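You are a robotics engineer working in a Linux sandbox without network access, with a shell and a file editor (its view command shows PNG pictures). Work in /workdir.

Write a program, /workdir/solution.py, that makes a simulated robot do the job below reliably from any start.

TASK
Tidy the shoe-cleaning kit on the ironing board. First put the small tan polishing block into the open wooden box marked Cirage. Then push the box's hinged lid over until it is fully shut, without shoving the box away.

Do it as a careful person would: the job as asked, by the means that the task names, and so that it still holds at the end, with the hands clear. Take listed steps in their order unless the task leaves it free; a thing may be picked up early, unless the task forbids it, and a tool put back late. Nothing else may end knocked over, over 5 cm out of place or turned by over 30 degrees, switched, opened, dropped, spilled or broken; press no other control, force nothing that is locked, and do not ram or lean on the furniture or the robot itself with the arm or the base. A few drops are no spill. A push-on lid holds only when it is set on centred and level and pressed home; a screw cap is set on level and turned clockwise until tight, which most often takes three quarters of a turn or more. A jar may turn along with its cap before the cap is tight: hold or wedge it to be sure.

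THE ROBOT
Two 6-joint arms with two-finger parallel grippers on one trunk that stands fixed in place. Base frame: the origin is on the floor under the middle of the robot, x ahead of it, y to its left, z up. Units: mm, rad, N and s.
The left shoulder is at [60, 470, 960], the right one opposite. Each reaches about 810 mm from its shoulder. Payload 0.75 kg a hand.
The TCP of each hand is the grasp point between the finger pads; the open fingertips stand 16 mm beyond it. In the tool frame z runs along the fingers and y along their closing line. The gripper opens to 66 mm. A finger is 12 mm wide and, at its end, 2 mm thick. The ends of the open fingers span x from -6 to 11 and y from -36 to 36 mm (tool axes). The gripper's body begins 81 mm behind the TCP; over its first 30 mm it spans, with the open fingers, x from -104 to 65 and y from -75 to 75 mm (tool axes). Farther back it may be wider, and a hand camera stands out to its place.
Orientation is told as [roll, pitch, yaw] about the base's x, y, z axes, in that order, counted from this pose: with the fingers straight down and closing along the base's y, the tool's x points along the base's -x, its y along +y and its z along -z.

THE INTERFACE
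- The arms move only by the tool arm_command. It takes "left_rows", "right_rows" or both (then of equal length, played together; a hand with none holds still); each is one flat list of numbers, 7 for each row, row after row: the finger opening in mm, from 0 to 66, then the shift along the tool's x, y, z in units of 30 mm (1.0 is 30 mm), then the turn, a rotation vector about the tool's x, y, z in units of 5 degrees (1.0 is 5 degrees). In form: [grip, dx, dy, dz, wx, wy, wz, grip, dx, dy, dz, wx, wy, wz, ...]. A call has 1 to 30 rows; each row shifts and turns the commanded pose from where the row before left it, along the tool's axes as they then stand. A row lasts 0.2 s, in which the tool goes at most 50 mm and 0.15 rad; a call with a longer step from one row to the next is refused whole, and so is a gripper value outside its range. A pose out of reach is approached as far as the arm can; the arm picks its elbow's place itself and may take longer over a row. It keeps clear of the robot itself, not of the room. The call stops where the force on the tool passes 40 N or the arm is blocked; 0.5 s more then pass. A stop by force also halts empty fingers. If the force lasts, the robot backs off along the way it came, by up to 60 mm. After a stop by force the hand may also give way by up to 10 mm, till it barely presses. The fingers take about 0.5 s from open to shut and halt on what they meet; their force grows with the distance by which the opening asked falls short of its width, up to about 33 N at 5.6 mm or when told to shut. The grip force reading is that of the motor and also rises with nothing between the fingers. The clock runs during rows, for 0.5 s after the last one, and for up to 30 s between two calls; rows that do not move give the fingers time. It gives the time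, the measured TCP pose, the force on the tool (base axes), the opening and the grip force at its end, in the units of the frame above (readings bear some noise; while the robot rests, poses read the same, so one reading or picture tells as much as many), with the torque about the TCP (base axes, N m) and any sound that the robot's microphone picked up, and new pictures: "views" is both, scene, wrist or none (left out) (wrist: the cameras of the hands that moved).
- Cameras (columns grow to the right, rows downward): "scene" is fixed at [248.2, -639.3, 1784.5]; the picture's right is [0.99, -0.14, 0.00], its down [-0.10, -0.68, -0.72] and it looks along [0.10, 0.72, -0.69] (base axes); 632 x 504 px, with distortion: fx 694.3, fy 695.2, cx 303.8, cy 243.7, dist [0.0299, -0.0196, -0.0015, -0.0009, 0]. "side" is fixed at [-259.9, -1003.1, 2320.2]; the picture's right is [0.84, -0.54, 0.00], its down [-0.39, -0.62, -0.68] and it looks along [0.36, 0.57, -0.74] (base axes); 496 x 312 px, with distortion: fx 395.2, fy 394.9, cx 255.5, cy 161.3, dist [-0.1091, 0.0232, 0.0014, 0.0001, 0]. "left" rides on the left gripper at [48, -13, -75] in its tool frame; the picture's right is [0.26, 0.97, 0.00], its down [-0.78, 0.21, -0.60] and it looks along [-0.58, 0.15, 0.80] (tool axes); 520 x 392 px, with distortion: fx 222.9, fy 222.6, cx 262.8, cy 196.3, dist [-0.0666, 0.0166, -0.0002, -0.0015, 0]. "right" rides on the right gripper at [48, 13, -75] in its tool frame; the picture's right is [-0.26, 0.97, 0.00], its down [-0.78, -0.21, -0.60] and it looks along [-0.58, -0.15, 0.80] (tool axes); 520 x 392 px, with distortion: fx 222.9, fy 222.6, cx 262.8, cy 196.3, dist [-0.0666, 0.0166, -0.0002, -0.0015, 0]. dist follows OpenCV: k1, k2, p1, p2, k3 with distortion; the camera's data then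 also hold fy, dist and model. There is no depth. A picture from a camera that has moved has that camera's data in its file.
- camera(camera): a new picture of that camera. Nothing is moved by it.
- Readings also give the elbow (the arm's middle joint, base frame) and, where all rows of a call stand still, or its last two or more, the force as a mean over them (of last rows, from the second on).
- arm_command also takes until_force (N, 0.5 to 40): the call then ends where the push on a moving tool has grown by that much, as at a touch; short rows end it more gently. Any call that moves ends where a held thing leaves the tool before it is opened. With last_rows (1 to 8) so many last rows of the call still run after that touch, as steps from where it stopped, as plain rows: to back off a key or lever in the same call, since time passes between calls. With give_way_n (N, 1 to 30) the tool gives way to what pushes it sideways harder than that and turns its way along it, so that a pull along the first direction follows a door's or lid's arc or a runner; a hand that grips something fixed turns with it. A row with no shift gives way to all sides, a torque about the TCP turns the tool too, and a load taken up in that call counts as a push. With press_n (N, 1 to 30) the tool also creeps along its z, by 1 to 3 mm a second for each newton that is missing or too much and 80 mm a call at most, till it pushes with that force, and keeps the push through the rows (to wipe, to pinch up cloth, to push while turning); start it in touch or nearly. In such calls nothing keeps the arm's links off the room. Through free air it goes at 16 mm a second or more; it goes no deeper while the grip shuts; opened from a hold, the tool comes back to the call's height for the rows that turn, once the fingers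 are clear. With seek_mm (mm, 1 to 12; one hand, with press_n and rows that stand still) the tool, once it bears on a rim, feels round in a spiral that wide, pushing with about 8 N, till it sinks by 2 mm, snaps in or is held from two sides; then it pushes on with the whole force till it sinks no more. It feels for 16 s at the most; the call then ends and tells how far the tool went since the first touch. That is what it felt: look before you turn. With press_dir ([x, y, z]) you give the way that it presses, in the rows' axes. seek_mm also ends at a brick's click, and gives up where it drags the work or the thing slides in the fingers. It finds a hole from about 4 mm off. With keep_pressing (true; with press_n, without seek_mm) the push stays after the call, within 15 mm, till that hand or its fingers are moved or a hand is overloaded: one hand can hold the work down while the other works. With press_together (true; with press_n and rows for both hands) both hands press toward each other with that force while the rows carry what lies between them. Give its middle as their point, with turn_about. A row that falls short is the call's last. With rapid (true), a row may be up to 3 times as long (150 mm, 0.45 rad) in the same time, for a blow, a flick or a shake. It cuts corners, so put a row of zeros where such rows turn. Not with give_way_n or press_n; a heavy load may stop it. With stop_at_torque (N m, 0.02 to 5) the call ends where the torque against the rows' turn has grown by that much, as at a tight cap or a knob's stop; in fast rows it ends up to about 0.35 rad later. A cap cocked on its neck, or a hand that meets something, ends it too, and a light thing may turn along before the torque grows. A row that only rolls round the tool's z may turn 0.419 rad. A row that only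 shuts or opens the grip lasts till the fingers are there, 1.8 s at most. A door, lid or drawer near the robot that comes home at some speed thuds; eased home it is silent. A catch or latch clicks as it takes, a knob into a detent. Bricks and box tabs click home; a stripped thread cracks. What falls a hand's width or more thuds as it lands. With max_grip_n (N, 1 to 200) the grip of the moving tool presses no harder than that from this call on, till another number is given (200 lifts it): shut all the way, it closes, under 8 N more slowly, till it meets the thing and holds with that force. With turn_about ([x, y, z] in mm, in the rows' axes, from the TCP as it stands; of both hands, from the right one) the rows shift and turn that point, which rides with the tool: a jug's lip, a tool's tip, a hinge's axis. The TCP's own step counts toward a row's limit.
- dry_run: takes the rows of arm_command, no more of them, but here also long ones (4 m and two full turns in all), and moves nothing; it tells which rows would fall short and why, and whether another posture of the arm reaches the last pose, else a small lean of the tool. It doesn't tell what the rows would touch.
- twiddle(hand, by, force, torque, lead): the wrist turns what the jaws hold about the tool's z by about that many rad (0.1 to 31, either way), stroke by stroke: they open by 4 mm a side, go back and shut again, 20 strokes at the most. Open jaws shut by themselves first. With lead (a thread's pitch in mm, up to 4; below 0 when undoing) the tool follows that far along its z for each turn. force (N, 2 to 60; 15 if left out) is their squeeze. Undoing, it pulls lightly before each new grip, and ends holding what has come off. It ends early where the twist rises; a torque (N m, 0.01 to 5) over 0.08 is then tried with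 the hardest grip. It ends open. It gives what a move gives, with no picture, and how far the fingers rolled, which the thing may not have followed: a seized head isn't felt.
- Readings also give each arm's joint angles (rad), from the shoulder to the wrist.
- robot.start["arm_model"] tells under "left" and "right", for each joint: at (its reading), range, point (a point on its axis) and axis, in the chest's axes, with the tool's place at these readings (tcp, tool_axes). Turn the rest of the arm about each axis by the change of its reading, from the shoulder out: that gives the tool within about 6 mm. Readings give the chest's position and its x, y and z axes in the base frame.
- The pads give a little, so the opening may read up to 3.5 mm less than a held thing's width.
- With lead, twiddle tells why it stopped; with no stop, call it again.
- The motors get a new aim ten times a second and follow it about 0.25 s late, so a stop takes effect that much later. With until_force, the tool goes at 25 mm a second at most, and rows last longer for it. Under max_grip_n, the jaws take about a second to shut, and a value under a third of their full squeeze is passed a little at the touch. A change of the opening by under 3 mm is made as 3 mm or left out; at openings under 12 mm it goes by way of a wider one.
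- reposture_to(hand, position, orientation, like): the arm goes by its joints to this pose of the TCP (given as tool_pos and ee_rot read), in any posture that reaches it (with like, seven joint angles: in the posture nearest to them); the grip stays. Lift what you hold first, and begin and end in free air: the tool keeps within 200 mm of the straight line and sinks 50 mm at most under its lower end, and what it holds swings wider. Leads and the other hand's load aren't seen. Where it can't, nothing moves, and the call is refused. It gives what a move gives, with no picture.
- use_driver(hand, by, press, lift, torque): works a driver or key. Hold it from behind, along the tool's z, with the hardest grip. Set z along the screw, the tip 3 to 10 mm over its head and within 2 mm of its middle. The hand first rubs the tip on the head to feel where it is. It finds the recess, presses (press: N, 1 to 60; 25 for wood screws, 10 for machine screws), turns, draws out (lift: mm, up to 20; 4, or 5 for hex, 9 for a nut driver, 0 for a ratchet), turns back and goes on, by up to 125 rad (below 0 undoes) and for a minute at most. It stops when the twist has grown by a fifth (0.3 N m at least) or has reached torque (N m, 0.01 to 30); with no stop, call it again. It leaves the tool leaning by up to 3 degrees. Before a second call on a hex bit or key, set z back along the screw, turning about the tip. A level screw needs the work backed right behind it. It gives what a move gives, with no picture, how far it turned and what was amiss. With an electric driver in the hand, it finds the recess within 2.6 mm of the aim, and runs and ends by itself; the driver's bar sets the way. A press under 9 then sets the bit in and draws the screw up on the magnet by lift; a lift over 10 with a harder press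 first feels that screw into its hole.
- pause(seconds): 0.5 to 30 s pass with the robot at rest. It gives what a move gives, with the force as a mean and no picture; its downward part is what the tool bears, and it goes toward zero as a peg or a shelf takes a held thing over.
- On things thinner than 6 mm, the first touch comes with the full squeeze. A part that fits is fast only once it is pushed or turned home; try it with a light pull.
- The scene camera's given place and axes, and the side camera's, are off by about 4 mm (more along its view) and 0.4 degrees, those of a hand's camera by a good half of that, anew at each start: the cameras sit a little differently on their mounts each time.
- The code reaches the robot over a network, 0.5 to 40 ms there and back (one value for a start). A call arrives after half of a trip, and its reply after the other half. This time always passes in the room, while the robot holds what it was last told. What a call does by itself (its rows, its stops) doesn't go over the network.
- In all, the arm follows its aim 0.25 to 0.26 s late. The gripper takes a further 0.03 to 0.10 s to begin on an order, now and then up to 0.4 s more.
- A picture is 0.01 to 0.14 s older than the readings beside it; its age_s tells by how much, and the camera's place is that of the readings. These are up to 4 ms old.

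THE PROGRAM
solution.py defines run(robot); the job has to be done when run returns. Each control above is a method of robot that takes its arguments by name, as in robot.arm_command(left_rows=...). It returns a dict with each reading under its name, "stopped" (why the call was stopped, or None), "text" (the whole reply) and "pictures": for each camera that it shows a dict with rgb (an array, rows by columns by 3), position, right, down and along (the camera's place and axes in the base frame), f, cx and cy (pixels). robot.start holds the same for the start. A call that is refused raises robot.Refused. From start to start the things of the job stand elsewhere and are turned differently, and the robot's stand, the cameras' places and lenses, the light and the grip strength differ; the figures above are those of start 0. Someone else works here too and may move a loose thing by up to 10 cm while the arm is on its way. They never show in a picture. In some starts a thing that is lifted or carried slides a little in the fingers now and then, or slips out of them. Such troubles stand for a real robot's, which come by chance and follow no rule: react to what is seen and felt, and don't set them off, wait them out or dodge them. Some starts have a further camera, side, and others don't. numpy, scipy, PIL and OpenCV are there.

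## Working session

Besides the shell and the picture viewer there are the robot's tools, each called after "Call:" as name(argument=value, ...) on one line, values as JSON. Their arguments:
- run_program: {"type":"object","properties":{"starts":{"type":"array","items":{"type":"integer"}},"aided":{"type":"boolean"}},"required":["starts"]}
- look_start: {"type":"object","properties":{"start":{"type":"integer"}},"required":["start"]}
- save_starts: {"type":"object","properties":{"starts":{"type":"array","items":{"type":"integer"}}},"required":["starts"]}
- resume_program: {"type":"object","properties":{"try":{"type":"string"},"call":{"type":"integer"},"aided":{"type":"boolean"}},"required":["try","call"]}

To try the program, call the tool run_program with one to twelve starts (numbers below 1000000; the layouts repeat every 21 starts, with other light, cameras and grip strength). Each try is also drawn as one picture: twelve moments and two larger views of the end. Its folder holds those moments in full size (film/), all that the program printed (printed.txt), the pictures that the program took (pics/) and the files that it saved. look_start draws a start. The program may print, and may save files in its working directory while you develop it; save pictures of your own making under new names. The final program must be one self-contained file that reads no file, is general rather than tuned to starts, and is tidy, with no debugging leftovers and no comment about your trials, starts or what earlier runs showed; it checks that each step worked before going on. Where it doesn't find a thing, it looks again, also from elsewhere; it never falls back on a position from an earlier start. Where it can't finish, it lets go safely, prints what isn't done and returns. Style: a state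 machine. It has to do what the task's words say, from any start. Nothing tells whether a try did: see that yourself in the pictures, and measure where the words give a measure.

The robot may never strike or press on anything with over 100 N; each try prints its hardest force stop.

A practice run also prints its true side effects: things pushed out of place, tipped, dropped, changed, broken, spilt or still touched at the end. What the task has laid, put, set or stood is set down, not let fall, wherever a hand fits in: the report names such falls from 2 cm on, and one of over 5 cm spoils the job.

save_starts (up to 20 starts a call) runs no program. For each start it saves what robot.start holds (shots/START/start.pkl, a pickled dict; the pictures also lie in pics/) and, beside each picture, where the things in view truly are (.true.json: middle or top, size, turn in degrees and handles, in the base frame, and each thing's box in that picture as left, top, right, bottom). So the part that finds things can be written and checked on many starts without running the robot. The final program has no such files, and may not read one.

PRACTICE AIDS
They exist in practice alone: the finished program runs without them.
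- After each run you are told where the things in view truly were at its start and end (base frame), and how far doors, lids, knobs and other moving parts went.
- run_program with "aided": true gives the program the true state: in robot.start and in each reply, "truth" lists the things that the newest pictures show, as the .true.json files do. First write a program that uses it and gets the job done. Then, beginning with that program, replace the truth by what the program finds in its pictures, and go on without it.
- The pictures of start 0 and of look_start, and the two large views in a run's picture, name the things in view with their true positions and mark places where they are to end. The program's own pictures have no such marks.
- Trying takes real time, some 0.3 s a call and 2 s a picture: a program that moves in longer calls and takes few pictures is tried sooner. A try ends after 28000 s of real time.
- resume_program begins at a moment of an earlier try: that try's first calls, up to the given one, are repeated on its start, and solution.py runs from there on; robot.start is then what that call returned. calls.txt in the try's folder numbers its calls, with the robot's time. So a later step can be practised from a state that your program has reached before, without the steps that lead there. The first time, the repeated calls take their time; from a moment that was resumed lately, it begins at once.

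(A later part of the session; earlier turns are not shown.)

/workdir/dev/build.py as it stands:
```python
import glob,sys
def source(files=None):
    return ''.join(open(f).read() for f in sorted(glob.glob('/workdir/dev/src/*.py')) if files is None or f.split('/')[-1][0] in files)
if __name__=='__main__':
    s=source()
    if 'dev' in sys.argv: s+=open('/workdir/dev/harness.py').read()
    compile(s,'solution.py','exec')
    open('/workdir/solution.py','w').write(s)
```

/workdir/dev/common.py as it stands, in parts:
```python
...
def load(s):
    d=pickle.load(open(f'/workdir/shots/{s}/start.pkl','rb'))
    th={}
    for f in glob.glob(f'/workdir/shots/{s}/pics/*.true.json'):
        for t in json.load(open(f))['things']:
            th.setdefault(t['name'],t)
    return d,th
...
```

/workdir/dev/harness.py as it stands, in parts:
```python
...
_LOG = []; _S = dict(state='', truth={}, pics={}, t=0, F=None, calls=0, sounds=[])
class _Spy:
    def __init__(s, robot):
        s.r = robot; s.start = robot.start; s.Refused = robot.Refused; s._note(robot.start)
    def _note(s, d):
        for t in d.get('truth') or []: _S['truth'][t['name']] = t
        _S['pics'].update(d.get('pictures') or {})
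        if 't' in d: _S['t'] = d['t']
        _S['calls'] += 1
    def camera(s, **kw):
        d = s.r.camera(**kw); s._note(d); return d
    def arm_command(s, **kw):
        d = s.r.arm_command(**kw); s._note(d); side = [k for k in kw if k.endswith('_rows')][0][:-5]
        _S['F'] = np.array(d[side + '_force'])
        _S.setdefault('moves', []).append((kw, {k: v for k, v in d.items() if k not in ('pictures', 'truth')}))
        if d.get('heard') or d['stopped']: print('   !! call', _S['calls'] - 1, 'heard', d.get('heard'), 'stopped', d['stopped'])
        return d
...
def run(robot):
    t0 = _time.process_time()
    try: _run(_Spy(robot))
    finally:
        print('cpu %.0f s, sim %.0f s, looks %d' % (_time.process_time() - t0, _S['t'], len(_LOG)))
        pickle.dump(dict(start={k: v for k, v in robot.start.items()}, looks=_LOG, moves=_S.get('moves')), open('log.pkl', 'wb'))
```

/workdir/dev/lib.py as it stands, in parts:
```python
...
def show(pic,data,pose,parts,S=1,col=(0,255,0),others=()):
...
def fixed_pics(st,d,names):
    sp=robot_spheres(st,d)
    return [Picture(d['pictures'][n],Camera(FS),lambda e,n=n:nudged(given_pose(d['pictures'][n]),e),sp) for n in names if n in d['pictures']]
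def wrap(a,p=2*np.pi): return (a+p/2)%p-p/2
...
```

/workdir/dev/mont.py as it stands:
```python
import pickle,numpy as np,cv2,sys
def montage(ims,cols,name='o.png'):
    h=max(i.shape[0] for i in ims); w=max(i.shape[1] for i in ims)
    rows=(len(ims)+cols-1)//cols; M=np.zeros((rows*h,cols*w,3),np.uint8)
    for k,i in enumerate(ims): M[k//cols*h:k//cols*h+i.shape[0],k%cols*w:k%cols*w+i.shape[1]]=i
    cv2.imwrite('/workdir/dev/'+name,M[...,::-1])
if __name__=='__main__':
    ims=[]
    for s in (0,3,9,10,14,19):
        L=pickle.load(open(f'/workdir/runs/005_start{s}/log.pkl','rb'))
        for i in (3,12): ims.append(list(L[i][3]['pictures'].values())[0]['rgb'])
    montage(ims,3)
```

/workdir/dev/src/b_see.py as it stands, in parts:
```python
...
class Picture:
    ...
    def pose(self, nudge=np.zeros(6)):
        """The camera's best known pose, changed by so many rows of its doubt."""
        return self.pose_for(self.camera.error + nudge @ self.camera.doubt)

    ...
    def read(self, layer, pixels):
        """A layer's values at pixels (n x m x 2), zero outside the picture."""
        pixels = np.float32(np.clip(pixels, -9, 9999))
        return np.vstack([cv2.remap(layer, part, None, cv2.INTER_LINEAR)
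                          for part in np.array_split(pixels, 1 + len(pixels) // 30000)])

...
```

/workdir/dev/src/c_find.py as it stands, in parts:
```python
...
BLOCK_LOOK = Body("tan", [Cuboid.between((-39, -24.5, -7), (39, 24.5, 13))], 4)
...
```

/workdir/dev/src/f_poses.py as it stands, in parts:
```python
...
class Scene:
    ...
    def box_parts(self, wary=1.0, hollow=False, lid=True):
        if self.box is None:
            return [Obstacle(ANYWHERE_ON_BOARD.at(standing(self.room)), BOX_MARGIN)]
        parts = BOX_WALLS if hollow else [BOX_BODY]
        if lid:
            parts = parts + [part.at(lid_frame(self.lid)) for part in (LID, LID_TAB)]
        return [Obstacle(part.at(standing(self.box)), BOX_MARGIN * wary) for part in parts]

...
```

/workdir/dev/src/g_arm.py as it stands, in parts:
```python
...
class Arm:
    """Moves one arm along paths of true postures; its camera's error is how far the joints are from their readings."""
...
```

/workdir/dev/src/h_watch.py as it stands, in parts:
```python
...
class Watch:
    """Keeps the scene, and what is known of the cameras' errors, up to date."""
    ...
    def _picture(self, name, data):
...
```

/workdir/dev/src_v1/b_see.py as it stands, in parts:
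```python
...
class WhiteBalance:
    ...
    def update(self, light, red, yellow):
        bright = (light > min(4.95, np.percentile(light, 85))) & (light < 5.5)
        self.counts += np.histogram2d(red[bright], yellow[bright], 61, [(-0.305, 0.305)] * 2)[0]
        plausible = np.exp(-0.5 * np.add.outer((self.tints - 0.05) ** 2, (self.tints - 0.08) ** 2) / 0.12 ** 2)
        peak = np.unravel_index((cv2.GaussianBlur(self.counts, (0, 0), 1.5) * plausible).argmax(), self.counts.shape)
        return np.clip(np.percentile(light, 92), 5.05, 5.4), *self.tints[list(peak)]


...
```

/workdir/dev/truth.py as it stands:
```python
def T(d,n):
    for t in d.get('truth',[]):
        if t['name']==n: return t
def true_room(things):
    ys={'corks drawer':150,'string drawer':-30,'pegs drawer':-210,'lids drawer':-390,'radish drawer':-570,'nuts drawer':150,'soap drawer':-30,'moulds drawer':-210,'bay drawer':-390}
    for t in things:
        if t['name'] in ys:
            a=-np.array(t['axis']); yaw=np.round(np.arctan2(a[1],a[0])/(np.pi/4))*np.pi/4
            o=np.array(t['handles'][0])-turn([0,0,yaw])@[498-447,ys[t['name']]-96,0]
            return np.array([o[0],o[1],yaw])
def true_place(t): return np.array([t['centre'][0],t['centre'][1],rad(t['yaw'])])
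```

```bash
cd /workdir/dev; head -42 ../runs/006_start2/printed.txt | cut -c1-190; cat > rep.py <<'E'
# replay helpers: rebuild a Watch as it stood before/after a look of a logged try
FILES='abcdefghi'
exec(open('/workdir/dev/lib.py').read())
import glob
def log(run): return pickle.load(open(glob.glob(f'/workdir/runs/{run}*/log.pkl')[0],'rb'))
class Stub:
    def __init__(s,start): s.start=start; s.pics={}
    def camera(s,camera): return {'pictures':{camera:s.pics[camera]}}
def watch_at(G,i,when='after'):
    L=G['looks'][i]; S=L[when]; r=Stub(G['start']); r.pics=L['pics']; arms=[Arm(r,s) for s in ('left','right')]; w=Watch(r,arms)
    for a in arms: a.reading,a.opening=S['arms'][a.side]
    for n,c in {**w.cameras,**{a.side:a.camera for a in arms}}.items():
        c.error,c.doubt,c.tint_counts=(np.array(x,float) for x in S['errors'][n])
    vars(w.scene).update(S['scene'])
    return w,w.arms.get(L['side']),L
def overlay(G,i,name=None,S=1,raw=False):
    w,arm,L=watch_at(G,i); name=name or arm.side; data=L['pics'][name]; pic=w._picture(name,data); sc=w.scene
    parts=box_parts(sc.box,sc.lid) if sc.box is not None else []
    blk=sc.block if sc.held is None else arm.pose()@sc.held
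    if blk is not None: parts=parts+[(BLOCK_LOOK,blk)]
    im=show(pic,data,pic.pose(),[] if raw else parts,S)
    cv2.putText(im,f'L{i}',(24,40),0,0.7,(255,255,255),2); return im
if __name__=='__main__':
    G=log(sys.argv[1]); idx=eval(sys.argv[2]); name=sys.argv[3] if len(sys.argv)>3 and sys.argv[3]!='-' else None
    montage([overlay(G,i,name) for i in idx],int(sys.argv[4]) if len(sys.argv)>4 else 3)
E
OMP_NUM_THREADS=1 python rep.py 006 '[3,6,8,9,11,13,15,17,18,19,28,29]'
```

```text
STATE find_things
   L0 c0 t0 box[140:173/69:74] lid 100 blk[29:31/26:29] eB [ 5.1 -1.3 -0.2] tl 100 eK [ 0.1 -0.5  0. ] tilt 0/0
STATE choose_hand
grasp right [28217, 13]
STATE survey
     go 271 mm, 1 calls, short 2.8
   L1 c4 t10 box[97:103/134:173/32:35] lid 102 blk[45:48/29:31/26:29] eB [ 4.9 -2.5  0.2] tl 100 eK [ 1.7 -0.9  0. ] tilt 0/0 d 17.6 F 8
     go 225 mm, 1 calls, short 2.7
   L2 c8 t15 box[83:88/140:173/38:40] lid 100 blk[63:68/29:30/27:29] eB [ 4.4 -3.2  0.1] tl 100 eK [ 0.3 -1.8  0. ] tilt 0/0 d 4.8 F 6
STATE choose_hand
grasp right [28215, 13]
STATE reach_block
     go 160 mm, 1 calls, short 2.0
   L3 c12 t25 box[85:92/136:174/26:28] lid 101 blk[47:51/29:30/27:29] eB [ 5.1 -3.2  0.2] tl 100 eK [ 1.7 -1.2  0. ] tilt 0/0 d 4.7 F 16
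     go 90 mm, 1 calls, short 2.9
   L4 c16 t27 box[36:38/140:173/22:23] lid 100 blk[52:60/29:31/25:27] eB [ 5.5 -3.2 -0.3] tl 100 eK [0.4 0.6 0. ] tilt 0/0 d 2.4 F 7
     go 68 mm, 1 calls, short 2.4
   L5 c20 t28 box[36:39/134:166/17:19] lid 100 blk[57:67/24:25/23:24] eB [ 5.6 -2.9 -0.4] tl 100 eK [0.6 0.8 0. ] tilt 0/0 d 1.1 F 7
STATE take_block
     go 49 mm, 3 calls, short 1.6
   L6 c26 t33 box[21:25/136:173/33:36] lid 100 blk[52:64/8:9/11:12] eB [ 5.5 -2.8 -0.3] tl 100 eK [0.9 0.9 0. ] tilt 0/0 d 1.3 F 10
     go 32 mm, 1 calls, short 1.5
   L7 c31 t36 box[28:29/140:173/22:25] lid 100 blk[44:56] eB [ 5.5 -3.1 -0.3] tl 100 eK [1.1 0.2 0.2] tilt 1/0 held [ 4.6 -1.5 13.1] w 48.8 d 0.2 F 10
STATE carry_block
laying 8.716706270969413 [ -3.2  -0.    0.   -0.2   0.1   1.  -23.1  -6.1   0.    0.7]
     go 85 mm, 1 calls, short 2.6
   L8 c35 t41 box[18:19/140:173/25:26] lid 100 blk[43:55] eB [ 5.5 -3.2 -0.3] tl 100 eK [ 1.9 -0.2 -1.4] tilt 13/12 held [ 5.  -1.2 13.5] w 48.8 d 0.4 F 10
     go 95 mm, 1 calls, short 3.4
   L9 c39 t44 box[30:37/140:173/26:27] lid 101 blk[45:56] eB [ 5.8 -3.  -0.1] tl 100 eK [ 1.9  0.1 -1.1] tilt 19/19 held [ 4.4 -0.2 13.1] w 48.8 d 1.5 F 16
     go 106 mm, 1 calls, short 2.4
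   L10 c43 t46 box[30:33/122:152/28:30] lid 100 blk[35:45] eB [ 5.6 -3.6 -0.3] tl 100 eK [2.2 0.4 0.7] tilt 27/28 held [ 4.1  0.4 12.3] w 48.8 d 2.3 F 22
     go 86 mm, 1 calls, short 3.3
   L11 c47 t48 box[26:28/94:107/30:32] lid 100 blk[28:34] eB [ 5.1 -3.  -0.3] tl 100 eK [-0.1  0.5  0.2] tilt 34/35 held [ 4.5  0.9 13.3] w 48.8 d 1.2 F 23
     go 83 mm, 1 calls, short 2.4
   L12 c51 t50 box[20:21/92:97/35:38] lid 101 blk[31:38] eB [ 5.  -3.  -0.1] tl 100 eK [-0.9  0.7  0.2] tilt 40/41 held [ 4.9  0.2 13.2] w 48.8 d 0.9 F 24
     go 80 mm, 1 calls, short 1.2
   L13 c55 t52 box[18:19/86:92/36:40] lid 101 blk[33:42] eB [ 4.8 -3.4  0.3] tl 100 eK [-1.4 -0.5 -0.5] tilt 41/43 held [ 4.8 -0.1 13.4] w 48.8 d 2.1 F 26
STATE lower_block
     go 42 mm, 3 calls, short 6.7
   L14 c61 t57 box[23:26/84:87/34:37] lid 101 blk[22:25] eB [ 4.9 -3.   0.3] tl 100 eK [-1.3 -0.8 -1. ] tilt 31/33 held [ 4.8  0.1 12.9] w 48.8 d 1.0 F 26
     go 39 mm, 2 calls, short 1.5
   L15 c66 t60 box[38:43/86:90/34:38] lid 101 blk[0:0] eB [ 5.2 -2.8  0.1] tl 100 eK [ 0.7  0.4 -2.2] tilt 22/24 held [ 4.8  0.1 12.9] w 48.8 d 2.0 F 19
```

View /workdir/dev/o.png

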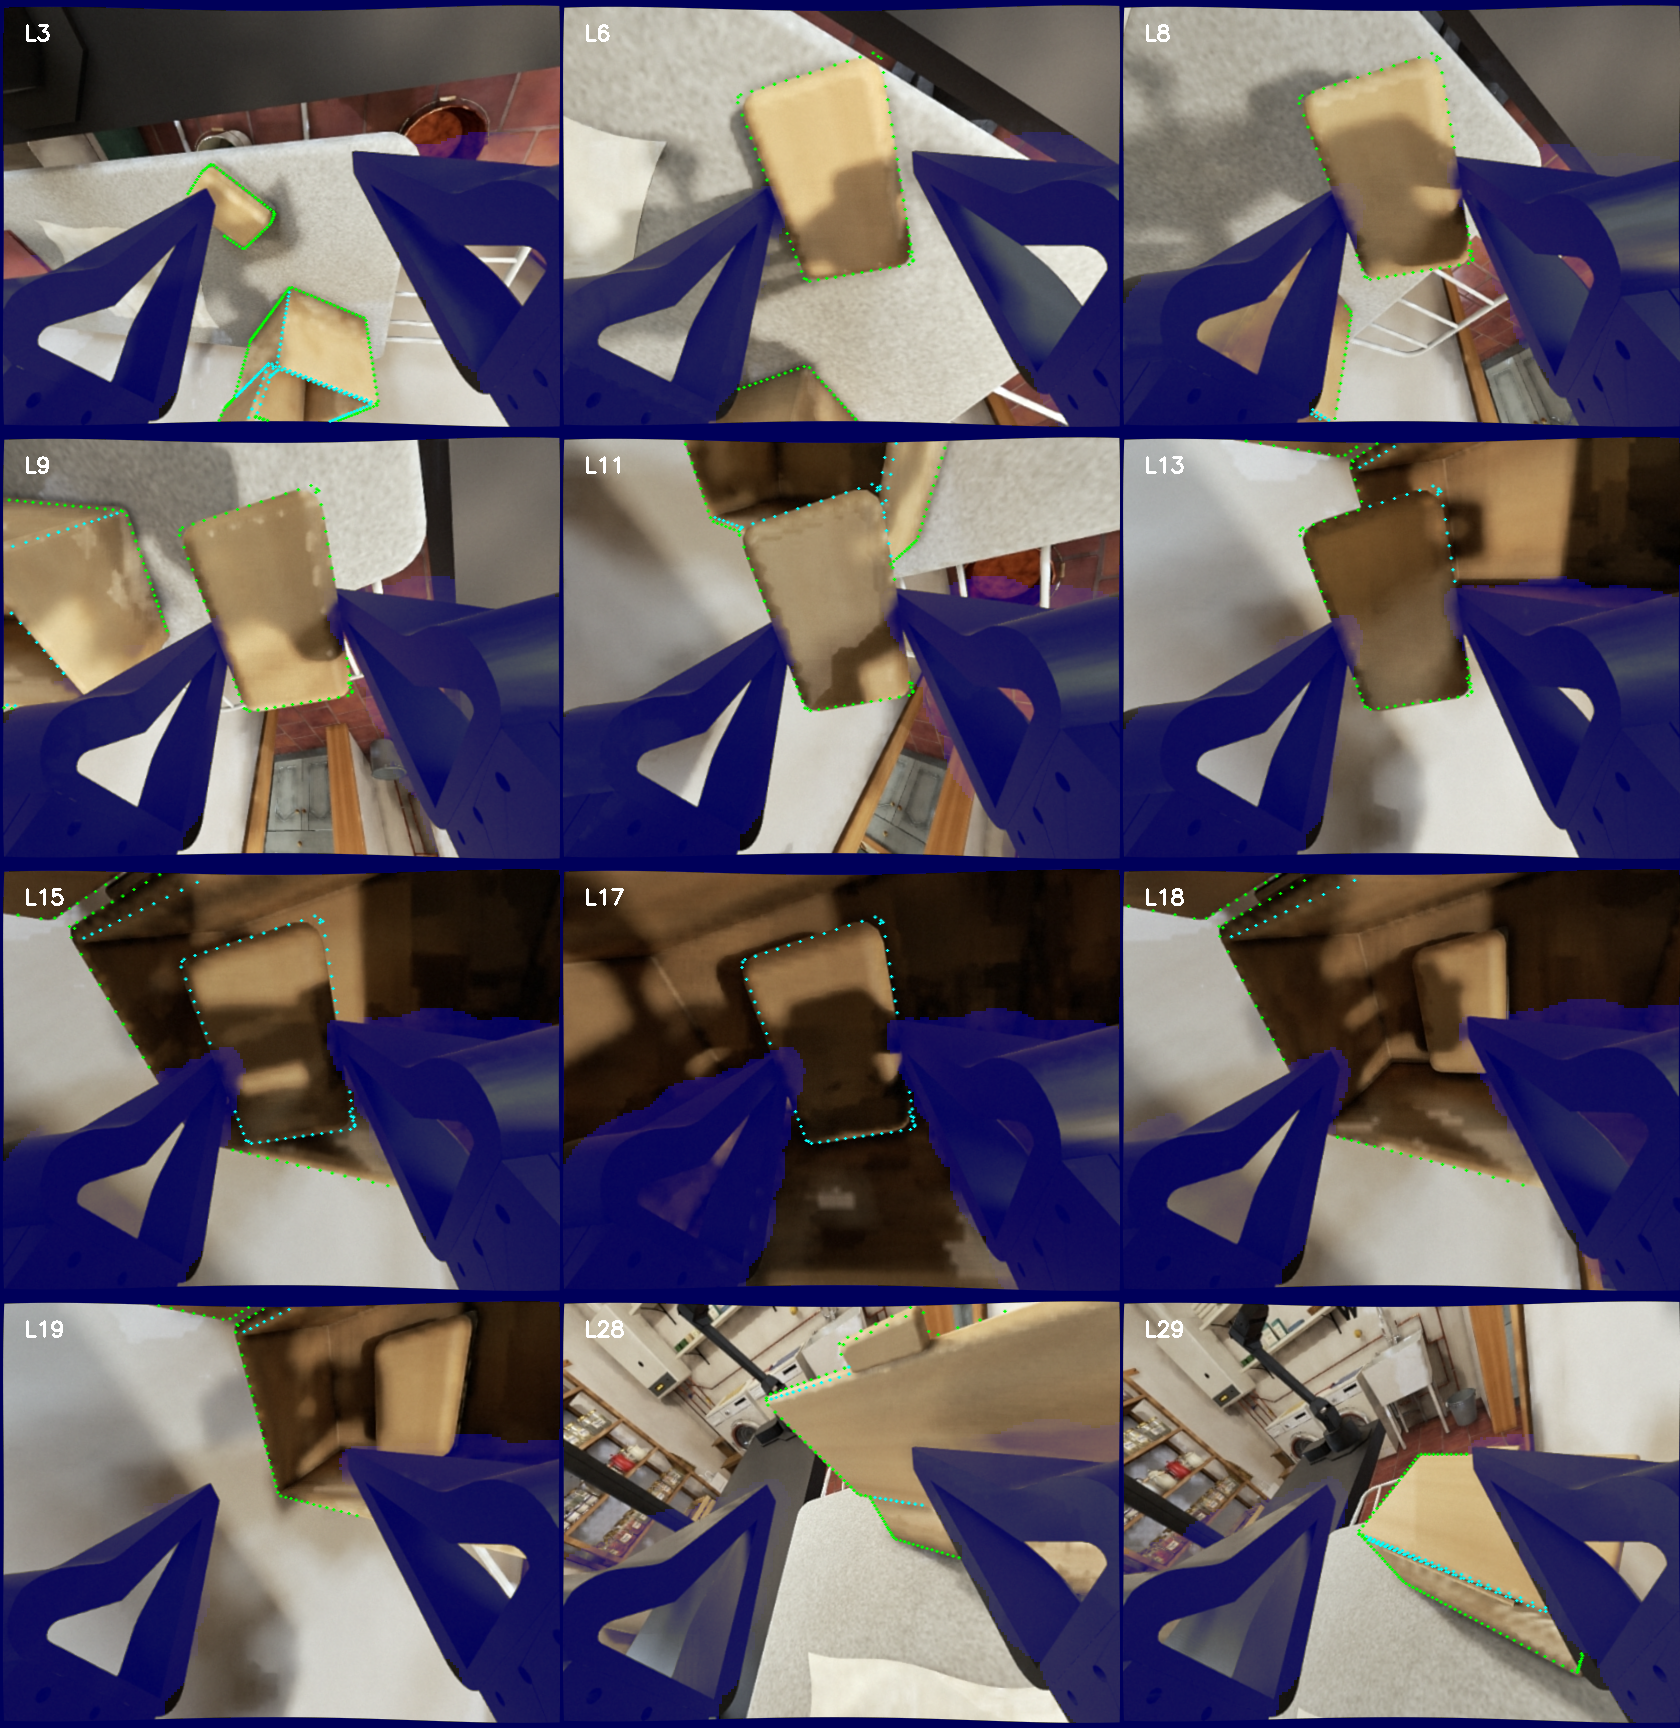

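View /workdir/runs/006_start2/film.png

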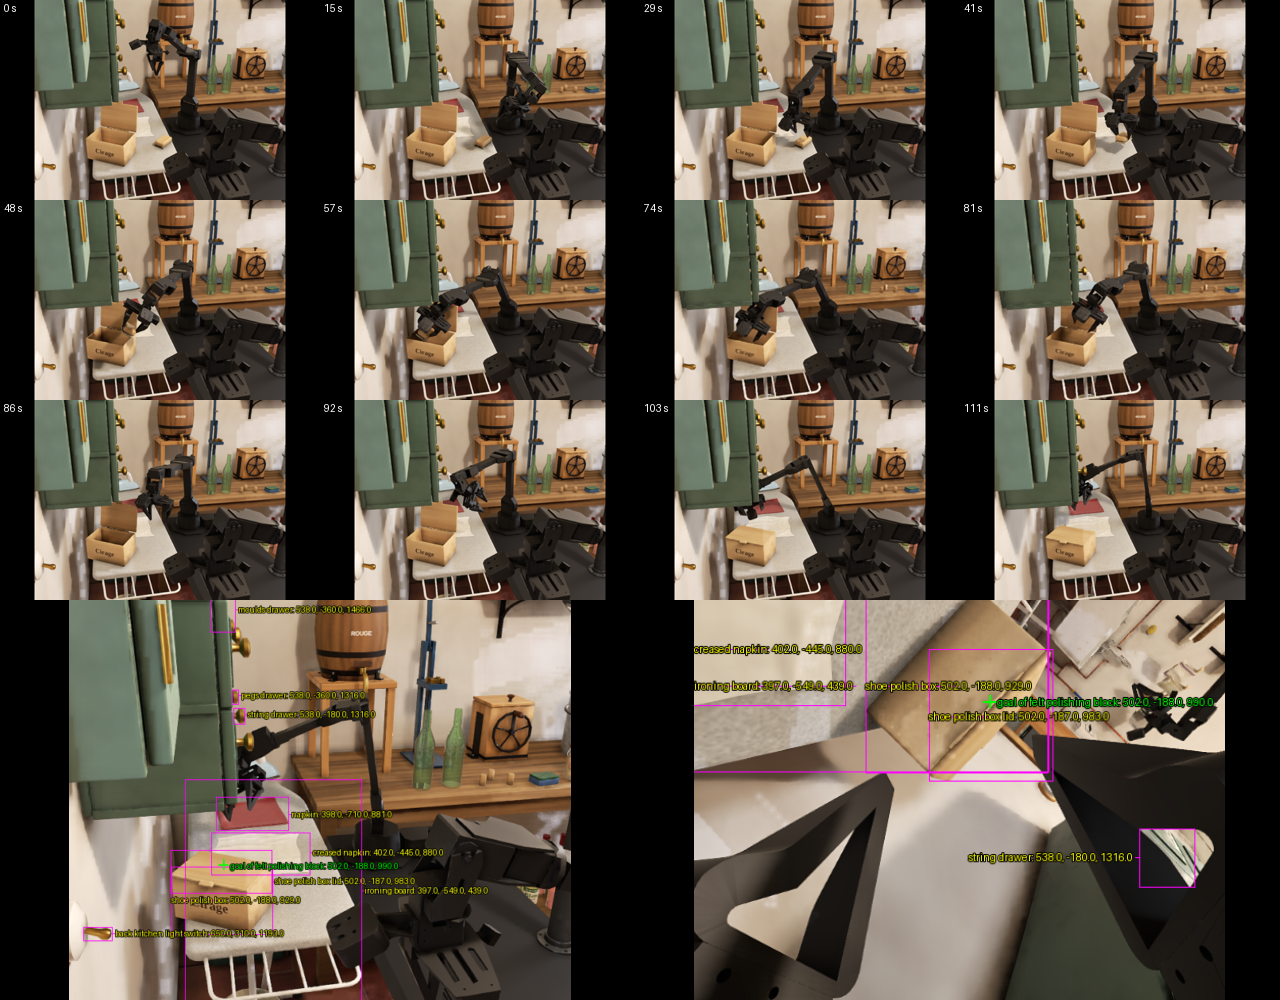

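```bash
cd /workdir/dev; python - <<'E'
p='harness.py'; s=open(p).read()
s=s.replace("class _Spy:","""import builtins
_OUT = []
def print(*a):
    text = ' '.join(str(x) for x in a); _OUT.append(text)
    if not text.startswith(('   L', '     go', 'STATE', 'grasp', 'laying', 'push ')): builtins.print(text[:200])
class _Spy:""",1)
s=s.replace("        pickle.dump(dict(start","        open('dev.txt', 'w').write('\\n'.join(_OUT) + '\\n')\n        pickle.dump(dict(start")
open(p,'w').write(s)
E
python build.py dev
```

```text
(no output)
```

Call:
run_program(starts=[0,3,9,10,14,19,20,13], aided=true)

```text
start 0: the program ran to its end; ended at 125 s after 124 calls; force stops 0; side effects: none; picture: runs/007_start0/film.png
truly, at the start (base frame, mm): felt polishing block middle [331.0, -55.0, 895.0], turned -67.0 degrees; shoe polish box middle [501.0, -27.0, 929.0], turned 41.0 degrees; shoe polish box lid middle [451.0, 31.0, 1039.0], turned to 100.3 degrees (shut 0.0, open 105.0); napkin middle [448.0, -560.0, 881.0], its own corners [[340.0, -466.0, 880.0], [340.0, -471.0, 881.0], [346.0, -470.0, 882.0], [350.0, -467.0, 883.0]], 26% lying open; lids drawer middle [588.0, -390.0, 1316.0], slid to 0.0 (shut 0.0, open 133.0); radish drawer middle [588.0, -570.0, 1316.0], slid to 0.0 (shut 0.0, open 133.0); creased napkin middle [452.0, -295.0, 880.0], its own corners [[333.0, -168.0, 880.0], [322.0, -394.0, 883.0], [553.0, -408.0, 880.0], [565.0, -185.0, 881.0]], 100% lying open; ironing board middle [447.0, -399.0, 439.0], turned -90.0 degrees; pegs drawer middle [588.0, -210.0, 1316.0], slid to 0.0 (shut 0.0, open 133.0); bay drawer middle [588.0, -390.0, 1466.0], slid to 0.0 (shut 0.0, open 133.0); leek drawer middle [588.0, -750.0, 1316.0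], slid to 0.0 (shut 0.0, open 133.0); thyme drawer middle [588.0, -570.0, 1466.0], slid to 0.0 (shut 0.0, open 133.0)
truly, at the end (base frame, mm): shoe polish box middle [501.0, -27.0, 929.0], turned 41.0 degrees; shoe polish box lid middle [501.0, -28.0, 983.0], turned to -0.0 degrees (shut 0.0, open 105.0); string drawer middle [588.0, -30.0, 1316.0], slid to 0.0 (shut 0.0, open 133.0); creased napkin middle [452.0, -295.0, 880.0], its own corners [[333.0, -168.0, 880.0], [322.0, -394.0, 883.0], [553.0, -408.0, 880.0], [565.0, -185.0, 881.0]], 100% lying open; pegs drawer middle [588.0, -210.0, 1316.0], slid to 0.0 (shut 0.0, open 133.0); corks drawer middle [588.0, 150.0, 1316.0], slid to 0.0 (shut 0.0, open 133.0); back kitchen light switch middle [700.0, 460.0, 1193.0], turned to 22.0 degrees (shut -22.0, open 22.0); soap drawer middle [588.0, -30.0, 1466.0], slid to 0.0 (shut 0.0, open 133.0)
truly, parts that move: shoe polish box lid turns from 0 (shut) to 105 (open) degrees: 100.3 at the start, -0 to 100.5 on the way, -0 at the end; lids drawer slides from 0 (shut) to 133 (open) mm: 0 at the start, 0 to 0 on the way, 0 at the end; radish drawer slides from 0 (shut) to 133 (open) mm: 0 at the start, 0 to 0 on the way, 0 at the end; pegs drawer slides from 0 (shut) to 133 (open) mm: 0 at the start, 0 to 0 on the way, 0 at the end; bay drawer slides from 0 (shut) to 133 (open) mm: 0 at the start, 0 to 0 on the way, 0 at the end; leek drawer slides from 0 (shut) to 133 (open) mm: 0 at the start, 0 to 0 on the way, 0 at the end; thyme drawer slides from 0 (shut) to 133 (open) mm: 0 at the start, 0 to 0 on the way, 0 at the end; string drawer slides from 0 (shut) to 133 (open) mm: 0 at the start, 0 to 0 on the way, 0 at the end
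   !! call 117 heard thud stopped None
Done.
cpu 52 s, sim 125 s, looks 28

start 3: the program ran to its end; ended at 124 s after 114 calls; force stops 0; side effects: none; picture: runs/007_start3/film.png
truly, at the start (base frame, mm): felt polishing block middle [252.0, -135.0, 895.0], turned 130.0 degrees; shoe polish box middle [466.0, -170.0, 929.0], turned -33.0 degrees; shoe polish box lid middle [507.0, -106.0, 1039.0], turned to 100.3 degrees (shut 0.0, open 105.0); pegs drawer middle [538.0, -360.0, 1316.0], slid to 0.0 (shut 0.0, open 133.0); string drawer middle [538.0, -180.0, 1316.0], slid to 0.0 (shut 0.0, open 133.0); lids drawer middle [538.0, -540.0, 1316.0], slid to 0.0 (shut 0.0, open 133.0); moulds drawer middle [538.0, -360.0, 1466.0], slid to 0.0 (shut 0.0, open 133.0); creased napkin middle [402.0, -445.0, 880.0], its own corners [[283.0, -318.0, 880.0], [272.0, -544.0, 883.0], [502.0, -559.0, 880.0], [515.0, -335.0, 881.0]], 100% lying open; back kitchen light switch middle [650.0, 310.0, 1193.0], turned to 22.0 degrees (shut -22.0, open 22.0); soap drawer middle [538.0, -180.0, 1466.0], slid to 0.0 (shut 0.0, open 133.0); corks drawer middle [538.0, 0.0, 1316.0], slid to 0.0 (shut 0.0, open 133.0)
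truly, at the end (base frame, mm): shoe polish box middle [466.0, -170.0, 929.0], turned -33.0 degrees; shoe polish box lid middle [466.0, -171.0, 983.0], turned to -0.0 degrees (shut 0.0, open 105.0); corks drawer middle [538.0, 0.0, 1316.0], slid to 0.0 (shut 0.0, open 133.0); string drawer middle [538.0, -180.0, 1316.0], slid to 0.0 (shut 0.0, open 133.0); back kitchen light switch middle [650.0, 310.0, 1193.0], turned to 22.0 degrees (shut -22.0, open 22.0); creased napkin middle [402.0, -445.0, 880.0], its own corners [[283.0, -318.0, 880.0], [272.0, -544.0, 883.0], [502.0, -559.0, 880.0], [515.0, -335.0, 881.0]], 100% lying open
truly, parts that move: shoe polish box lid turns from 0 (shut) to 105 (open) degrees: 100.3 at the start, -0 to 100.5 on the way, -0 at the end; pegs drawer slides from 0 (shut) to 133 (open) mm: 0 at the start, 0 to 0 on the way, 0 at the end; string drawer slides from 0 (shut) to 133 (open) mm: 0 at the start, 0 to 0 on the way, 0 at the end; lids drawer slides from 0 (shut) to 133 (open) mm: 0 at the start, 0 to 0 on the way, 0 at the end; moulds drawer slides from 0 (shut) to 133 (open) mm: 0 at the start, 0 to 0 on the way, 0 at the end; back kitchen light switch turns from -22 (shut) to 22 (open) degrees: 22 at the start, 22 to 22 on the way, 22 at the end; soap drawer slides from 0 (shut) to 133 (open) mm: 0 at the start, 0 to 0 on the way, 0 at the end; corks drawer slides from 0 (shut) to 133 (open) mm: 0 at the start, 0 to 0 on the way, 0 at the end
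   !! call 107 heard thud stopped None
Done.
cpu 61 s, sim 124 s, looks 27

start 9: the program ran to its end; ended at 131 s after 146 calls; force stops 0; side effects: none; picture: runs/007_start9/film.png
truly, at the start (base frame, mm): felt polishing block middle [315.0, 159.0, 895.0], turned -150.0 degrees; shoe polish box middle [426.0, 240.0, 929.0], turned 136.0 degrees; shoe polish box lid middle [373.0, 185.0, 1039.0], turned to 100.3 degrees (shut 0.0, open 105.0); corks drawer middle [416.0, 416.0, 1316.0], slid to 0.0 (shut 0.0, open 133.0); string drawer middle [543.0, 289.0, 1316.0], slid to 0.0 (shut 0.0, open 133.0); nuts drawer middle [416.0, 416.0, 1466.0], slid to 0.0 (shut 0.0, open 133.0); soap drawer middle [543.0, 289.0, 1466.0], slid to 0.0 (shut 0.0, open 133.0); pegs drawer middle [670.0, 161.0, 1316.0], slid to 0.0 (shut 0.0, open 133.0)
truly, at the end (base frame, mm): shoe polish box middle [426.0, 240.0, 929.0], turned 136.0 degrees; shoe polish box lid middle [427.0, 240.0, 983.0], turned to -0.0 degrees (shut 0.0, open 105.0); string drawer middle [543.0, 289.0, 1316.0], slid to 0.0 (shut 0.0, open 133.0); corks drawer middle [416.0, 416.0, 1316.0], slid to 0.0 (shut 0.0, open 133.0); pegs drawer middle [670.0, 161.0, 1316.0], slid to 0.0 (shut 0.0, open 133.0); creased napkin middle [634.0, 5.0, 880.0], its own corners [[460.0, 11.0, 880.0], [612.0, -157.0, 883.0], [786.0, -4.0, 880.0], [636.0, 162.0, 881.0]], 100% lying open; soap drawer middle [543.0, 289.0, 1466.0], slid to 0.0 (shut 0.0, open 133.0); nuts drawer middle [416.0, 416.0, 1466.0], slid to 0.0 (shut 0.0, open 133.0)
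truly, parts that move: shoe polish box lid turns from 0 (shut) to 105 (open) degrees: 100.3 at the start, -0 to 100.4 on the way, -0 at the end; corks drawer slides from 0 (shut) to 133 (open) mm: 0 at the start, 0 to 0 on the way, 0 at the end; string drawer slides from 0 (shut) to 133 (open) mm: 0 at the start, 0 to 0 on the way, 0 at the end; nuts drawer slides from 0 (shut) to 133 (open) mm: 0 at the start, 0 to 0 on the way, 0 at the end; soap drawer slides from 0 (shut) to 133 (open) mm: 0 at the start, 0 to 0 on the way, 0 at the end; pegs drawer slides from 0 (shut) to 133 (open) mm: 0 at the start, 0 to 0 on the way, 0 at the end; lids drawer slides from 0 (shut) to 133 (open) mm: 0 at the start, 0 to 0 on the way, 0 at the end; moulds drawer slides from 0 (shut) to 133 (open) mm: 0 at the start, 0 to 0 on the way, 0 at the end
   !! call 139 heard thud stopped None
Done.
cpu 54 s, sim 131 s, looks 36

start 10: the program ran to its end; ended at 155 s after 109 calls; force stops 1, the hardest at 40 N; side effects: none; picture: runs/007_start10/film.png
truly, at the start (base frame, mm): felt polishing block middle [437.0, -8.0, 895.0], turned 136.0 degrees; shoe polish box middle [537.0, 187.0, 929.0], turned -69.0 degrees; shoe polish box lid middle [609.0, 214.0, 1039.0], turned to 100.3 degrees (shut 0.0, open 105.0); corks drawer middle [416.0, 345.0, 1316.0], slid to 0.0 (shut 0.0, open 133.0); string drawer middle [543.0, 218.0, 1316.0], slid to 0.0 (shut 0.0, open 133.0); nuts drawer middle [416.0, 345.0, 1466.0], slid to 0.0 (shut 0.0, open 133.0); soap drawer middle [543.0, 218.0, 1466.0], slid to 0.0 (shut 0.0, open 133.0); pegs drawer middle [670.0, 91.0, 1316.0], slid to 0.0 (shut 0.0, open 133.0)
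truly, at the end (base frame, mm): felt polishing block middle [544.0, 190.0, 901.0], turned 32.0 degrees; shoe polish box middle [537.0, 187.0, 929.0], turned -69.0 degrees; shoe polish box lid middle [609.0, 214.0, 1039.0], turned to 100.5 degrees (shut 0.0, open 105.0); string drawer middle [543.0, 218.0, 1316.0], slid to 0.0 (shut 0.0, open 133.0); pegs drawer middle [670.0, 91.0, 1316.0], slid to 0.0 (shut 0.0, open 133.0); corks drawer middle [416.0, 345.0, 1316.0], slid to 0.0 (shut 0.0, open 133.0); creased napkin middle [634.0, -66.0, 880.0], its own corners [[460.0, -60.0, 880.0], [612.0, -228.0, 883.0], [786.0, -75.0, 880.0], [636.0, 92.0, 881.0]], 100% lying open; soap drawer middle [543.0, 218.0, 1466.0], slid to 0.0 (shut 0.0, open 133.0); lids drawer middle [798.0, -37.0, 1316.0], slid to 0.0 (shut 0.0, open 133.0); moulds drawer middle [670.0, 91.0, 1466.0], slid to 0.0 (shut 0.0, open 133.0); ironing board middle [704.0, -143.0, 439.0], turned -45.0 degrees; nuts drawer middle [416.0, 345.0, 1466.0], slid to 0.0 (shut 0.0, open 133.0)
truly, parts that move: shoe polish box lid turns from 0 (shut) to 105 (open) degrees: 100.3 at the start, 100.3 to 100.5 on the way, 100.5 at the end; corks drawer slides from 0 (shut) to 133 (open) mm: 0 at the start, 0 to 0 on the way, 0 at the end; string drawer slides from 0 (shut) to 133 (open) mm: 0 at the start, 0 to 0 on the way, 0 at the end; nuts drawer slides from 0 (shut) to 133 (open) mm: 0 at the start, 0 to 0 on the way, 0 at the end; soap drawer slides from 0 (shut) to 133 (open) mm: 0 at the start, 0 to 0 on the way, 0 at the end; pegs drawer slides from 0 (shut) to 133 (open) mm: 0 at the start, 0 to 0 on the way, 0 at the end; lids drawer slides from 0 (shut) to 133 (open) mm: 0 at the start, 0 to 0 on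 the way, 0 at the end; moulds drawer slides from 0 (shut) to 133 (open) mm: 0 at the start, 0 to 0 on the way, 0 at the end
   !! call 30 heard None stopped stopped in row 4 (left hand): the force on the tool passed its limit at 40 N (the readings are from after the stop); the commanded pose is now the measured one
carry_block: the arm stopped: stopped in row 4 (left hand): the force on the tool passed its limit at 40 N (the readings are from after the stop); the commanded pose is now the measured one
reach_lid: there is no clear way
reach_lid: there is no clear way
reach_lid: there is no clear way
reach_lid: there is no clear way
reach_lid: there is no clear way
reach_lid: there is no clear way
reach_lid: there is no clear way
reach_lid: there is no clear way
Not done.
cpu 99 s, sim 88 s, looks 26

start 14: the program ran to its end; ended at 141 s after 117 calls; force stops 0; side effects: none; picture: runs/007_start14/film.png
truly, at the start (base frame, mm): felt polishing block middle [347.0, -27.0, 895.0], turned 34.0 degrees; shoe polish box middle [492.0, -12.0, 929.0], turned -88.0 degrees; shoe polish box lid middle [568.0, -9.0, 1039.0], turned to 100.3 degrees (shut 0.0, open 105.0); napkin middle [448.0, -560.0, 881.0], its own corners [[340.0, -466.0, 880.0], [340.0, -471.0, 881.0], [346.0, -470.0, 882.0], [350.0, -467.0, 883.0]], 26% lying open; lids drawer middle [588.0, -390.0, 1316.0], slid to 0.0 (shut 0.0, open 133.0); radish drawer middle [588.0, -570.0, 1316.0], slid to 0.0 (shut 0.0, open 133.0); creased napkin middle [452.0, -295.0, 880.0], its own corners [[333.0, -168.0, 880.0], [322.0, -394.0, 883.0], [553.0, -408.0, 880.0], [565.0, -185.0, 881.0]], 100% lying open; ironing board middle [447.0, -399.0, 439.0], turned -90.0 degrees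; back kitchen light switch middle [700.0, 460.0, 1193.0], turned to 22.0 degrees (shut -22.0, open 22.0); pegs drawer middle [588.0, -210.0, 1316.0], slid to 0.0 (shut 0.0, open 133.0); leek drawer middle [588.0, -750.0, 1316.0], slid to 0.0 (shut 0.0, open 133.0); bay drawer middle [588.0, -390.0, 1466.0], slid to 0.0 (shut 0.0, open 133.0); thyme drawer middle [588.0, -570.0, 1466.0], slid to 0.0 (shut 0.0, open 133.0)
truly, at the end (base frame, mm): shoe polish box middle [492.0, -12.0, 929.0], turned -88.0 degrees; shoe polish box lid middle [491.0, -12.0, 983.0], turned to -0.0 degrees (shut 0.0, open 105.0); creased napkin middle [452.0, -295.0, 880.0], its own corners [[333.0, -168.0, 880.0], [322.0, -394.0, 883.0], [553.0, -408.0, 880.0], [565.0, -185.0, 881.0]], 100% lying open; ironing board middle [447.0, -399.0, 439.0], turned -90.0 degrees; pegs drawer middle [588.0, -210.0, 1316.0], slid to 0.0 (shut 0.0, open 133.0); lids drawer middle [588.0, -390.0, 1316.0], slid to 0.0 (shut 0.0, open 133.0); string drawer middle [588.0, -30.0, 1316.0], slid to 0.0 (shut 0.0, open 133.0); napkin middle [448.0, -560.0, 881.0], its own corners [[340.0, -466.0, 880.0], [340.0, -471.0, 881.0], [346.0, -470.0, 882.0], [350.0, -467.0, 883.0]], 26% lying open; back kitchen light switch middle [700.0, 460.0, 1193.0], turned to 22.0 degrees (shut -22.0, open 22.0); moulds drawer middle [588.0, -210.0, 1466.0], slid to 0.0 (shut 0.0, open 133.0)
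truly, parts that move: shoe polish box lid turns from 0 (shut) to 105 (open) degrees: 100.3 at the start, -0 to 100.4 on the way, -0 at the end; lids drawer slides from 0 (shut) to 133 (open) mm: 0 at the start, 0 to 0 on the way, 0 at the end; radish drawer slides from 0 (shut) to 133 (open) mm: 0 at the start, 0 to 0 on the way, 0 at the end; back kitchen light switch turns from -22 (shut) to 22 (open) degrees: 22 at the start, 22 to 22 on the way, 22 at the end; pegs drawer slides from 0 (shut) to 133 (open) mm: 0 at the start, 0 to 0 on the way, 0 at the end; leek drawer slides from 0 (shut) to 133 (open) mm: 0 at the start, 0 to 0 on the way, 0 at the end; bay drawer slides from 0 (shut) to 133 (open) mm: 0 at the start, 0 to 0 on the way, 0 at the end; thyme drawer slides from 0 (shut) to 133 (open) mm: 0 at the start, 0 to 0 on the way, 0 at the end
   !! call 106 heard thud stopped None
Done.
cpu 69 s, sim 141 s, looks 27

start 19: the program ran to its end; ended at 139 s after 119 calls; force stops 0; side effects: none; picture: runs/007_start19/film.png
truly, at the start (base frame, mm): felt polishing block middle [288.0, -88.0, 895.0], turned 92.0 degrees; shoe polish box middle [474.0, -92.0, 929.0], turned -28.0 degrees; shoe polish box lid middle [510.0, -25.0, 1039.0], turned to 100.3 degrees (shut 0.0, open 105.0); string drawer middle [538.0, -130.0, 1316.0], slid to 0.0 (shut 0.0, open 133.0); pegs drawer middle [538.0, -310.0, 1316.0], slid to 0.0 (shut 0.0, open 133.0); back kitchen light switch middle [651.0, 360.0, 1193.0], turned to 22.0 degrees (shut -22.0, open 22.0); soap drawer middle [538.0, -130.0, 1466.0], slid to 0.0 (shut 0.0, open 133.0); moulds drawer middle [538.0, -310.0, 1466.0], slid to 0.0 (shut 0.0, open 133.0); corks drawer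 middle [538.0, 50.0, 1316.0], slid to 0.0 (shut 0.0, open 133.0); lids drawer middle [538.0, -490.0, 1316.0], slid to 0.0 (shut 0.0, open 133.0); creased napkin middle [402.0, -395.0, 880.0], its own corners [[283.0, -268.0, 880.0], [272.0, -494.0, 883.0], [502.0, -509.0, 880.0], [515.0, -285.0, 881.0]], 100% lying open; nuts drawer middle [538.0, 50.0, 1466.0], slid to 0.0 (shut 0.0, open 133.0)
truly, at the end (base frame, mm): shoe polish box middle [474.0, -92.0, 929.0], turned -28.0 degrees; shoe polish box lid middle [474.0, -93.0, 983.0], turned to -0.0 degrees (shut 0.0, open 105.0); corks drawer middle [538.0, 50.0, 1316.0], slid to 0.0 (shut 0.0, open 133.0); back kitchen light switch middle [651.0, 360.0, 1193.0], turned to 22.0 degrees (shut -22.0, open 22.0); string drawer middle [538.0, -130.0, 1316.0], slid to 0.0 (shut 0.0, open 133.0); creased napkin middle [402.0, -395.0, 880.0], its own corners [[283.0, -268.0, 880.0], [272.0, -494.0, 883.0], [502.0, -509.0, 880.0], [515.0, -285.0, 881.0]], 100% lying open
truly, parts that move: shoe polish box lid turns from 0 (shut) to 105 (open) degrees: 100.3 at the start, -0 to 100.4 on the way, -0 at the end; string drawer slides from 0 (shut) to 133 (open) mm: 0 at the start, 0 to 0 on the way, 0 at the end; pegs drawer slides from 0 (shut) to 133 (open) mm: 0 at the start, 0 to 0 on the way, 0 at the end; back kitchen light switch turns from -22 (shut) to 22 (open) degrees: 22 at the start, 22 to 22 on the way, 22 at the end; soap drawer slides from 0 (shut) to 133 (open) mm: 0 at the start, 0 to 0 on the way, 0 at the end; moulds drawer slides from 0 (shut) to 133 (open) mm: 0 at the start, 0 to 0 on the way, 0 at the end; corks drawer slides from 0 (shut) to 133 (open) mm: 0 at the start, 0 to 0 on the way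, 0 at the end; lids drawer slides from 0 (shut) to 133 (open) mm: 0 at the start, 0 to 0 on the way, 0 at the end
reach_block: the block has been moved
   !! call 112 heard thud stopped None
Done.
cpu 72 s, sim 138 s, looks 28

start 20: the program ran to its end; ended at 191 s after 161 calls; force stops 0; side effects: none; picture: runs/007_start20/film.png
truly, at the start (base frame, mm): felt polishing block middle [307.0, 27.0, 895.0], turned 108.0 degrees; shoe polish box middle [475.0, -17.0, 929.0], turned 117.0 degrees; shoe polish box lid middle [407.0, -52.0, 1039.0], turned to 100.3 degrees (shut 0.0, open 105.0); napkin middle [448.0, -560.0, 881.0], its own corners [[340.0, -466.0, 880.0], [340.0, -471.0, 881.0], [346.0, -470.0, 882.0], [350.0, -467.0, 883.0]], 26% lying open; lids drawer middle [588.0, -390.0, 1316.0], slid to 0.0 (shut 0.0, open 133.0); radish drawer middle [588.0, -570.0, 1316.0], slid to 0.0 (shut 0.0, open 133.0); creased napkin middle [452.0, -295.0, 880.0], its own corners [[333.0, -168.0, 880.0], [322.0, -394.0, 883.0], [553.0, -408.0, 880.0], [565.0, -185.0, 881.0]], 100% lying open; ironing board middle [447.0, -399.0, 439.0], turned -90.0 degrees; pegs drawer middle [588.0, -210.0, 1316.0], slid to 0.0 (shut 0.0, open 133.0); bay drawer middle [588.0, -390.0, 1466.0], slid to 0.0 (shut 0.0, open 133.0)
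truly, at the end (base frame, mm): shoe polish box middle [472.0, -10.0, 929.0], turned 117.0 degrees; shoe polish box lid middle [473.0, -9.0, 983.0], turned to -0.0 degrees (shut 0.0, open 105.0); napkin middle [448.0, -560.0, 881.0], its own corners [[340.0, -466.0, 880.0], [340.0, -471.0, 881.0], [346.0, -470.0, 882.0], [350.0, -467.0, 883.0]], 26% lying open; lids drawer middle [588.0, -390.0, 1316.0], slid to 0.0 (shut 0.0, open 133.0); string drawer middle [588.0, -30.0, 1316.0], slid to 0.0 (shut 0.0, open 133.0); radish drawer middle [588.0, -570.0, 1316.0], slid to 0.0 (shut 0.0, open 133.0); creased napkin middle [452.0, -295.0, 880.0], its own corners [[333.0, -168.0, 880.0], [322.0, -394.0, 883.0], [553.0, -408.0, 880.0], [565.0, -185.0, 881.0]], 100% lying open; corks drawer middle [588.0, 150.0, 1316.0], slid to 0.0 (shut 0.0, open 133.0); ironing board middle [447.0, -399.0, 439.0], turned -90.0 degrees; pegs drawer middle [588.0, -210.0, 1316.0], slid to 0.0 (shut 0.0, open 133.0); bay drawer middle [588.0, -390.0, 1466.0], slid to 0.0 (shut 0.0, open 133.0); soap drawer middle [588.0, -30.0, 1466.0], slid to 0.0 (shut 0.0, open 133.0)
truly, parts that move: shoe polish box lid turns from 0 (shut) to 105 (open) degrees: 100.3 at the start, -0 to 105 on the way, -0 at the end; lids drawer slides from 0 (shut) to 133 (open) mm: 0 at the start, 0 to 0 on the way, 0 at the end; radish drawer slides from 0 (shut) to 133 (open) mm: 0 at the start, 0 to 0 on the way, 0 at the end; pegs drawer slides from 0 (shut) to 133 (open) mm: 0 at the start, 0 to 0 on the way, 0 at the end; bay drawer slides from 0 (shut) to 133 (open) mm: 0 at the start, 0 to 0 on the way, 0 at the end; corks drawer slides from 0 (shut) to 133 (open) mm: 0 at the start, 0 to 0 on the way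, 0 at the end; string drawer slides from 0 (shut) to 133 (open) mm: 0 at the start, 0 to 0 on the way, 0 at the end; nuts drawer slides from 0 (shut) to 133 (open) mm: 0 at the start, 0 to 0 on the way, 0 at the end
reach_block: the block has been moved
release_block: the arm falls short of its aim
   !! call 153 heard thud stopped None
Done.
cpu 93 s, sim 191 s, looks 36

start 13: the program ran to its end; ended at 122 s after 106 calls; force stops 0; side effects: none; picture: runs/007_start13/film.png
truly, at the start (base frame, mm): felt polishing block middle [436.0, -114.0, 895.0], turned 138.0 degrees; shoe polish box middle [479.0, 14.0, 929.0], turned 6.0 degrees; shoe polish box lid middle [471.0, 90.0, 1039.0], turned to 100.3 degrees (shut 0.0, open 105.0); napkin middle [448.0, -560.0, 881.0], its own corners [[340.0, -466.0, 880.0], [340.0, -471.0, 881.0], [346.0, -470.0, 882.0], [350.0, -467.0, 883.0]], 26% lying open; lids drawer middle [588.0, -390.0, 1316.0], slid to 0.0 (shut 0.0, open 133.0); radish drawer middle [588.0, -570.0, 1316.0], slid to 0.0 (shut 0.0, open 133.0); creased napkin middle [452.0, -295.0, 880.0], its own corners [[333.0, -168.0, 880.0], [322.0, -394.0, 883.0], [553.0, -408.0, 880.0], [565.0, -185.0, 881.0]], 100% lying open; ironing board middle [447.0, -399.0, 439.0], turned -90.0 degrees; back kitchen light switch middle [700.0, 460.0, 1193.0], turned to 22.0 degrees (shut -22.0, open 22.0); pegs drawer middle [588.0, -210.0, 1316.0], slid to 0.0 (shut 0.0, open 133.0); bay drawer middle [588.0, -390.0, 1466.0], slid to 0.0 (shut 0.0, open 133.0); leek drawer middle [588.0, -750.0, 1316.0], slid to 0.0 (shut 0.0, open 133.0); thyme drawer middle [588.0, -570.0, 1466.0], slid to 0.0 (shut 0.0, open 133.0)
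truly, at the end (base frame, mm): shoe polish box middle [478.0, 14.0, 929.0], turned 6.0 degrees; shoe polish box lid middle [478.0, 13.0, 983.0], turned to -0.0 degrees (shut 0.0, open 105.0); creased napkin middle [452.0, -295.0, 880.0], its own corners [[333.0, -168.0, 880.0], [322.0, -394.0, 883.0], [553.0, -408.0, 880.0], [565.0, -185.0, 881.0]], 100% lying open; string drawer middle [588.0, -30.0, 1316.0], slid to 0.0 (shut 0.0, open 133.0); back kitchen light switch middle [700.0, 460.0, 1193.0], turned to 22.0 degrees (shut -22.0, open 22.0); corks drawer middle [588.0, 150.0, 1316.0], slid to 0.0 (shut 0.0, open 133.0)
truly, parts that move: shoe polish box lid turns from 0 (shut) to 105 (open) degrees: 100.3 at the start, -0 to 102 on the way, -0 at the end; lids drawer slides from 0 (shut) to 133 (open) mm: 0 at the start, 0 to 0 on the way, 0 at the end; radish drawer slides from 0 (shut) to 133 (open) mm: 0 at the start, 0 to 0 on the way, 0 at the end; back kitchen light switch turns from -22 (shut) to 22 (open) degrees: 22 at the start, 22 to 22 on the way, 22 at the end; pegs drawer slides from 0 (shut) to 133 (open) mm: 0 at the start, 0 to 0 on the way, 0 at the end; bay drawer slides from 0 (shut) to 133 (open) mm: 0 at the start, 0 to 0 on the way, 0 at the end; leek drawer slides from 0 (shut) to 133 (open) mm: 0 at the start, 0 to 0 on the way, 0 at the end; thyme drawer slides from 0 (shut) to 133 (open) mm: 0 at the start, 0 to 0 on the way, 0 at the end
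solution.py:1560: RuntimeWarning: invalid value encountered in arccos
  out += f" eK {apply(inverse(standing(sc.box)), [est[:3, 3]])[0] - apply(inverse(standing(tb)), [k['centre']])[0]} tilt {np.degrees(np.arccos(np.abs(est[2, :3]).max())):.0f}/{k.get('tilt')}"
   !! call 99 heard thud stopped None
Done.
cpu 61 s, sim 122 s, looks 25
```

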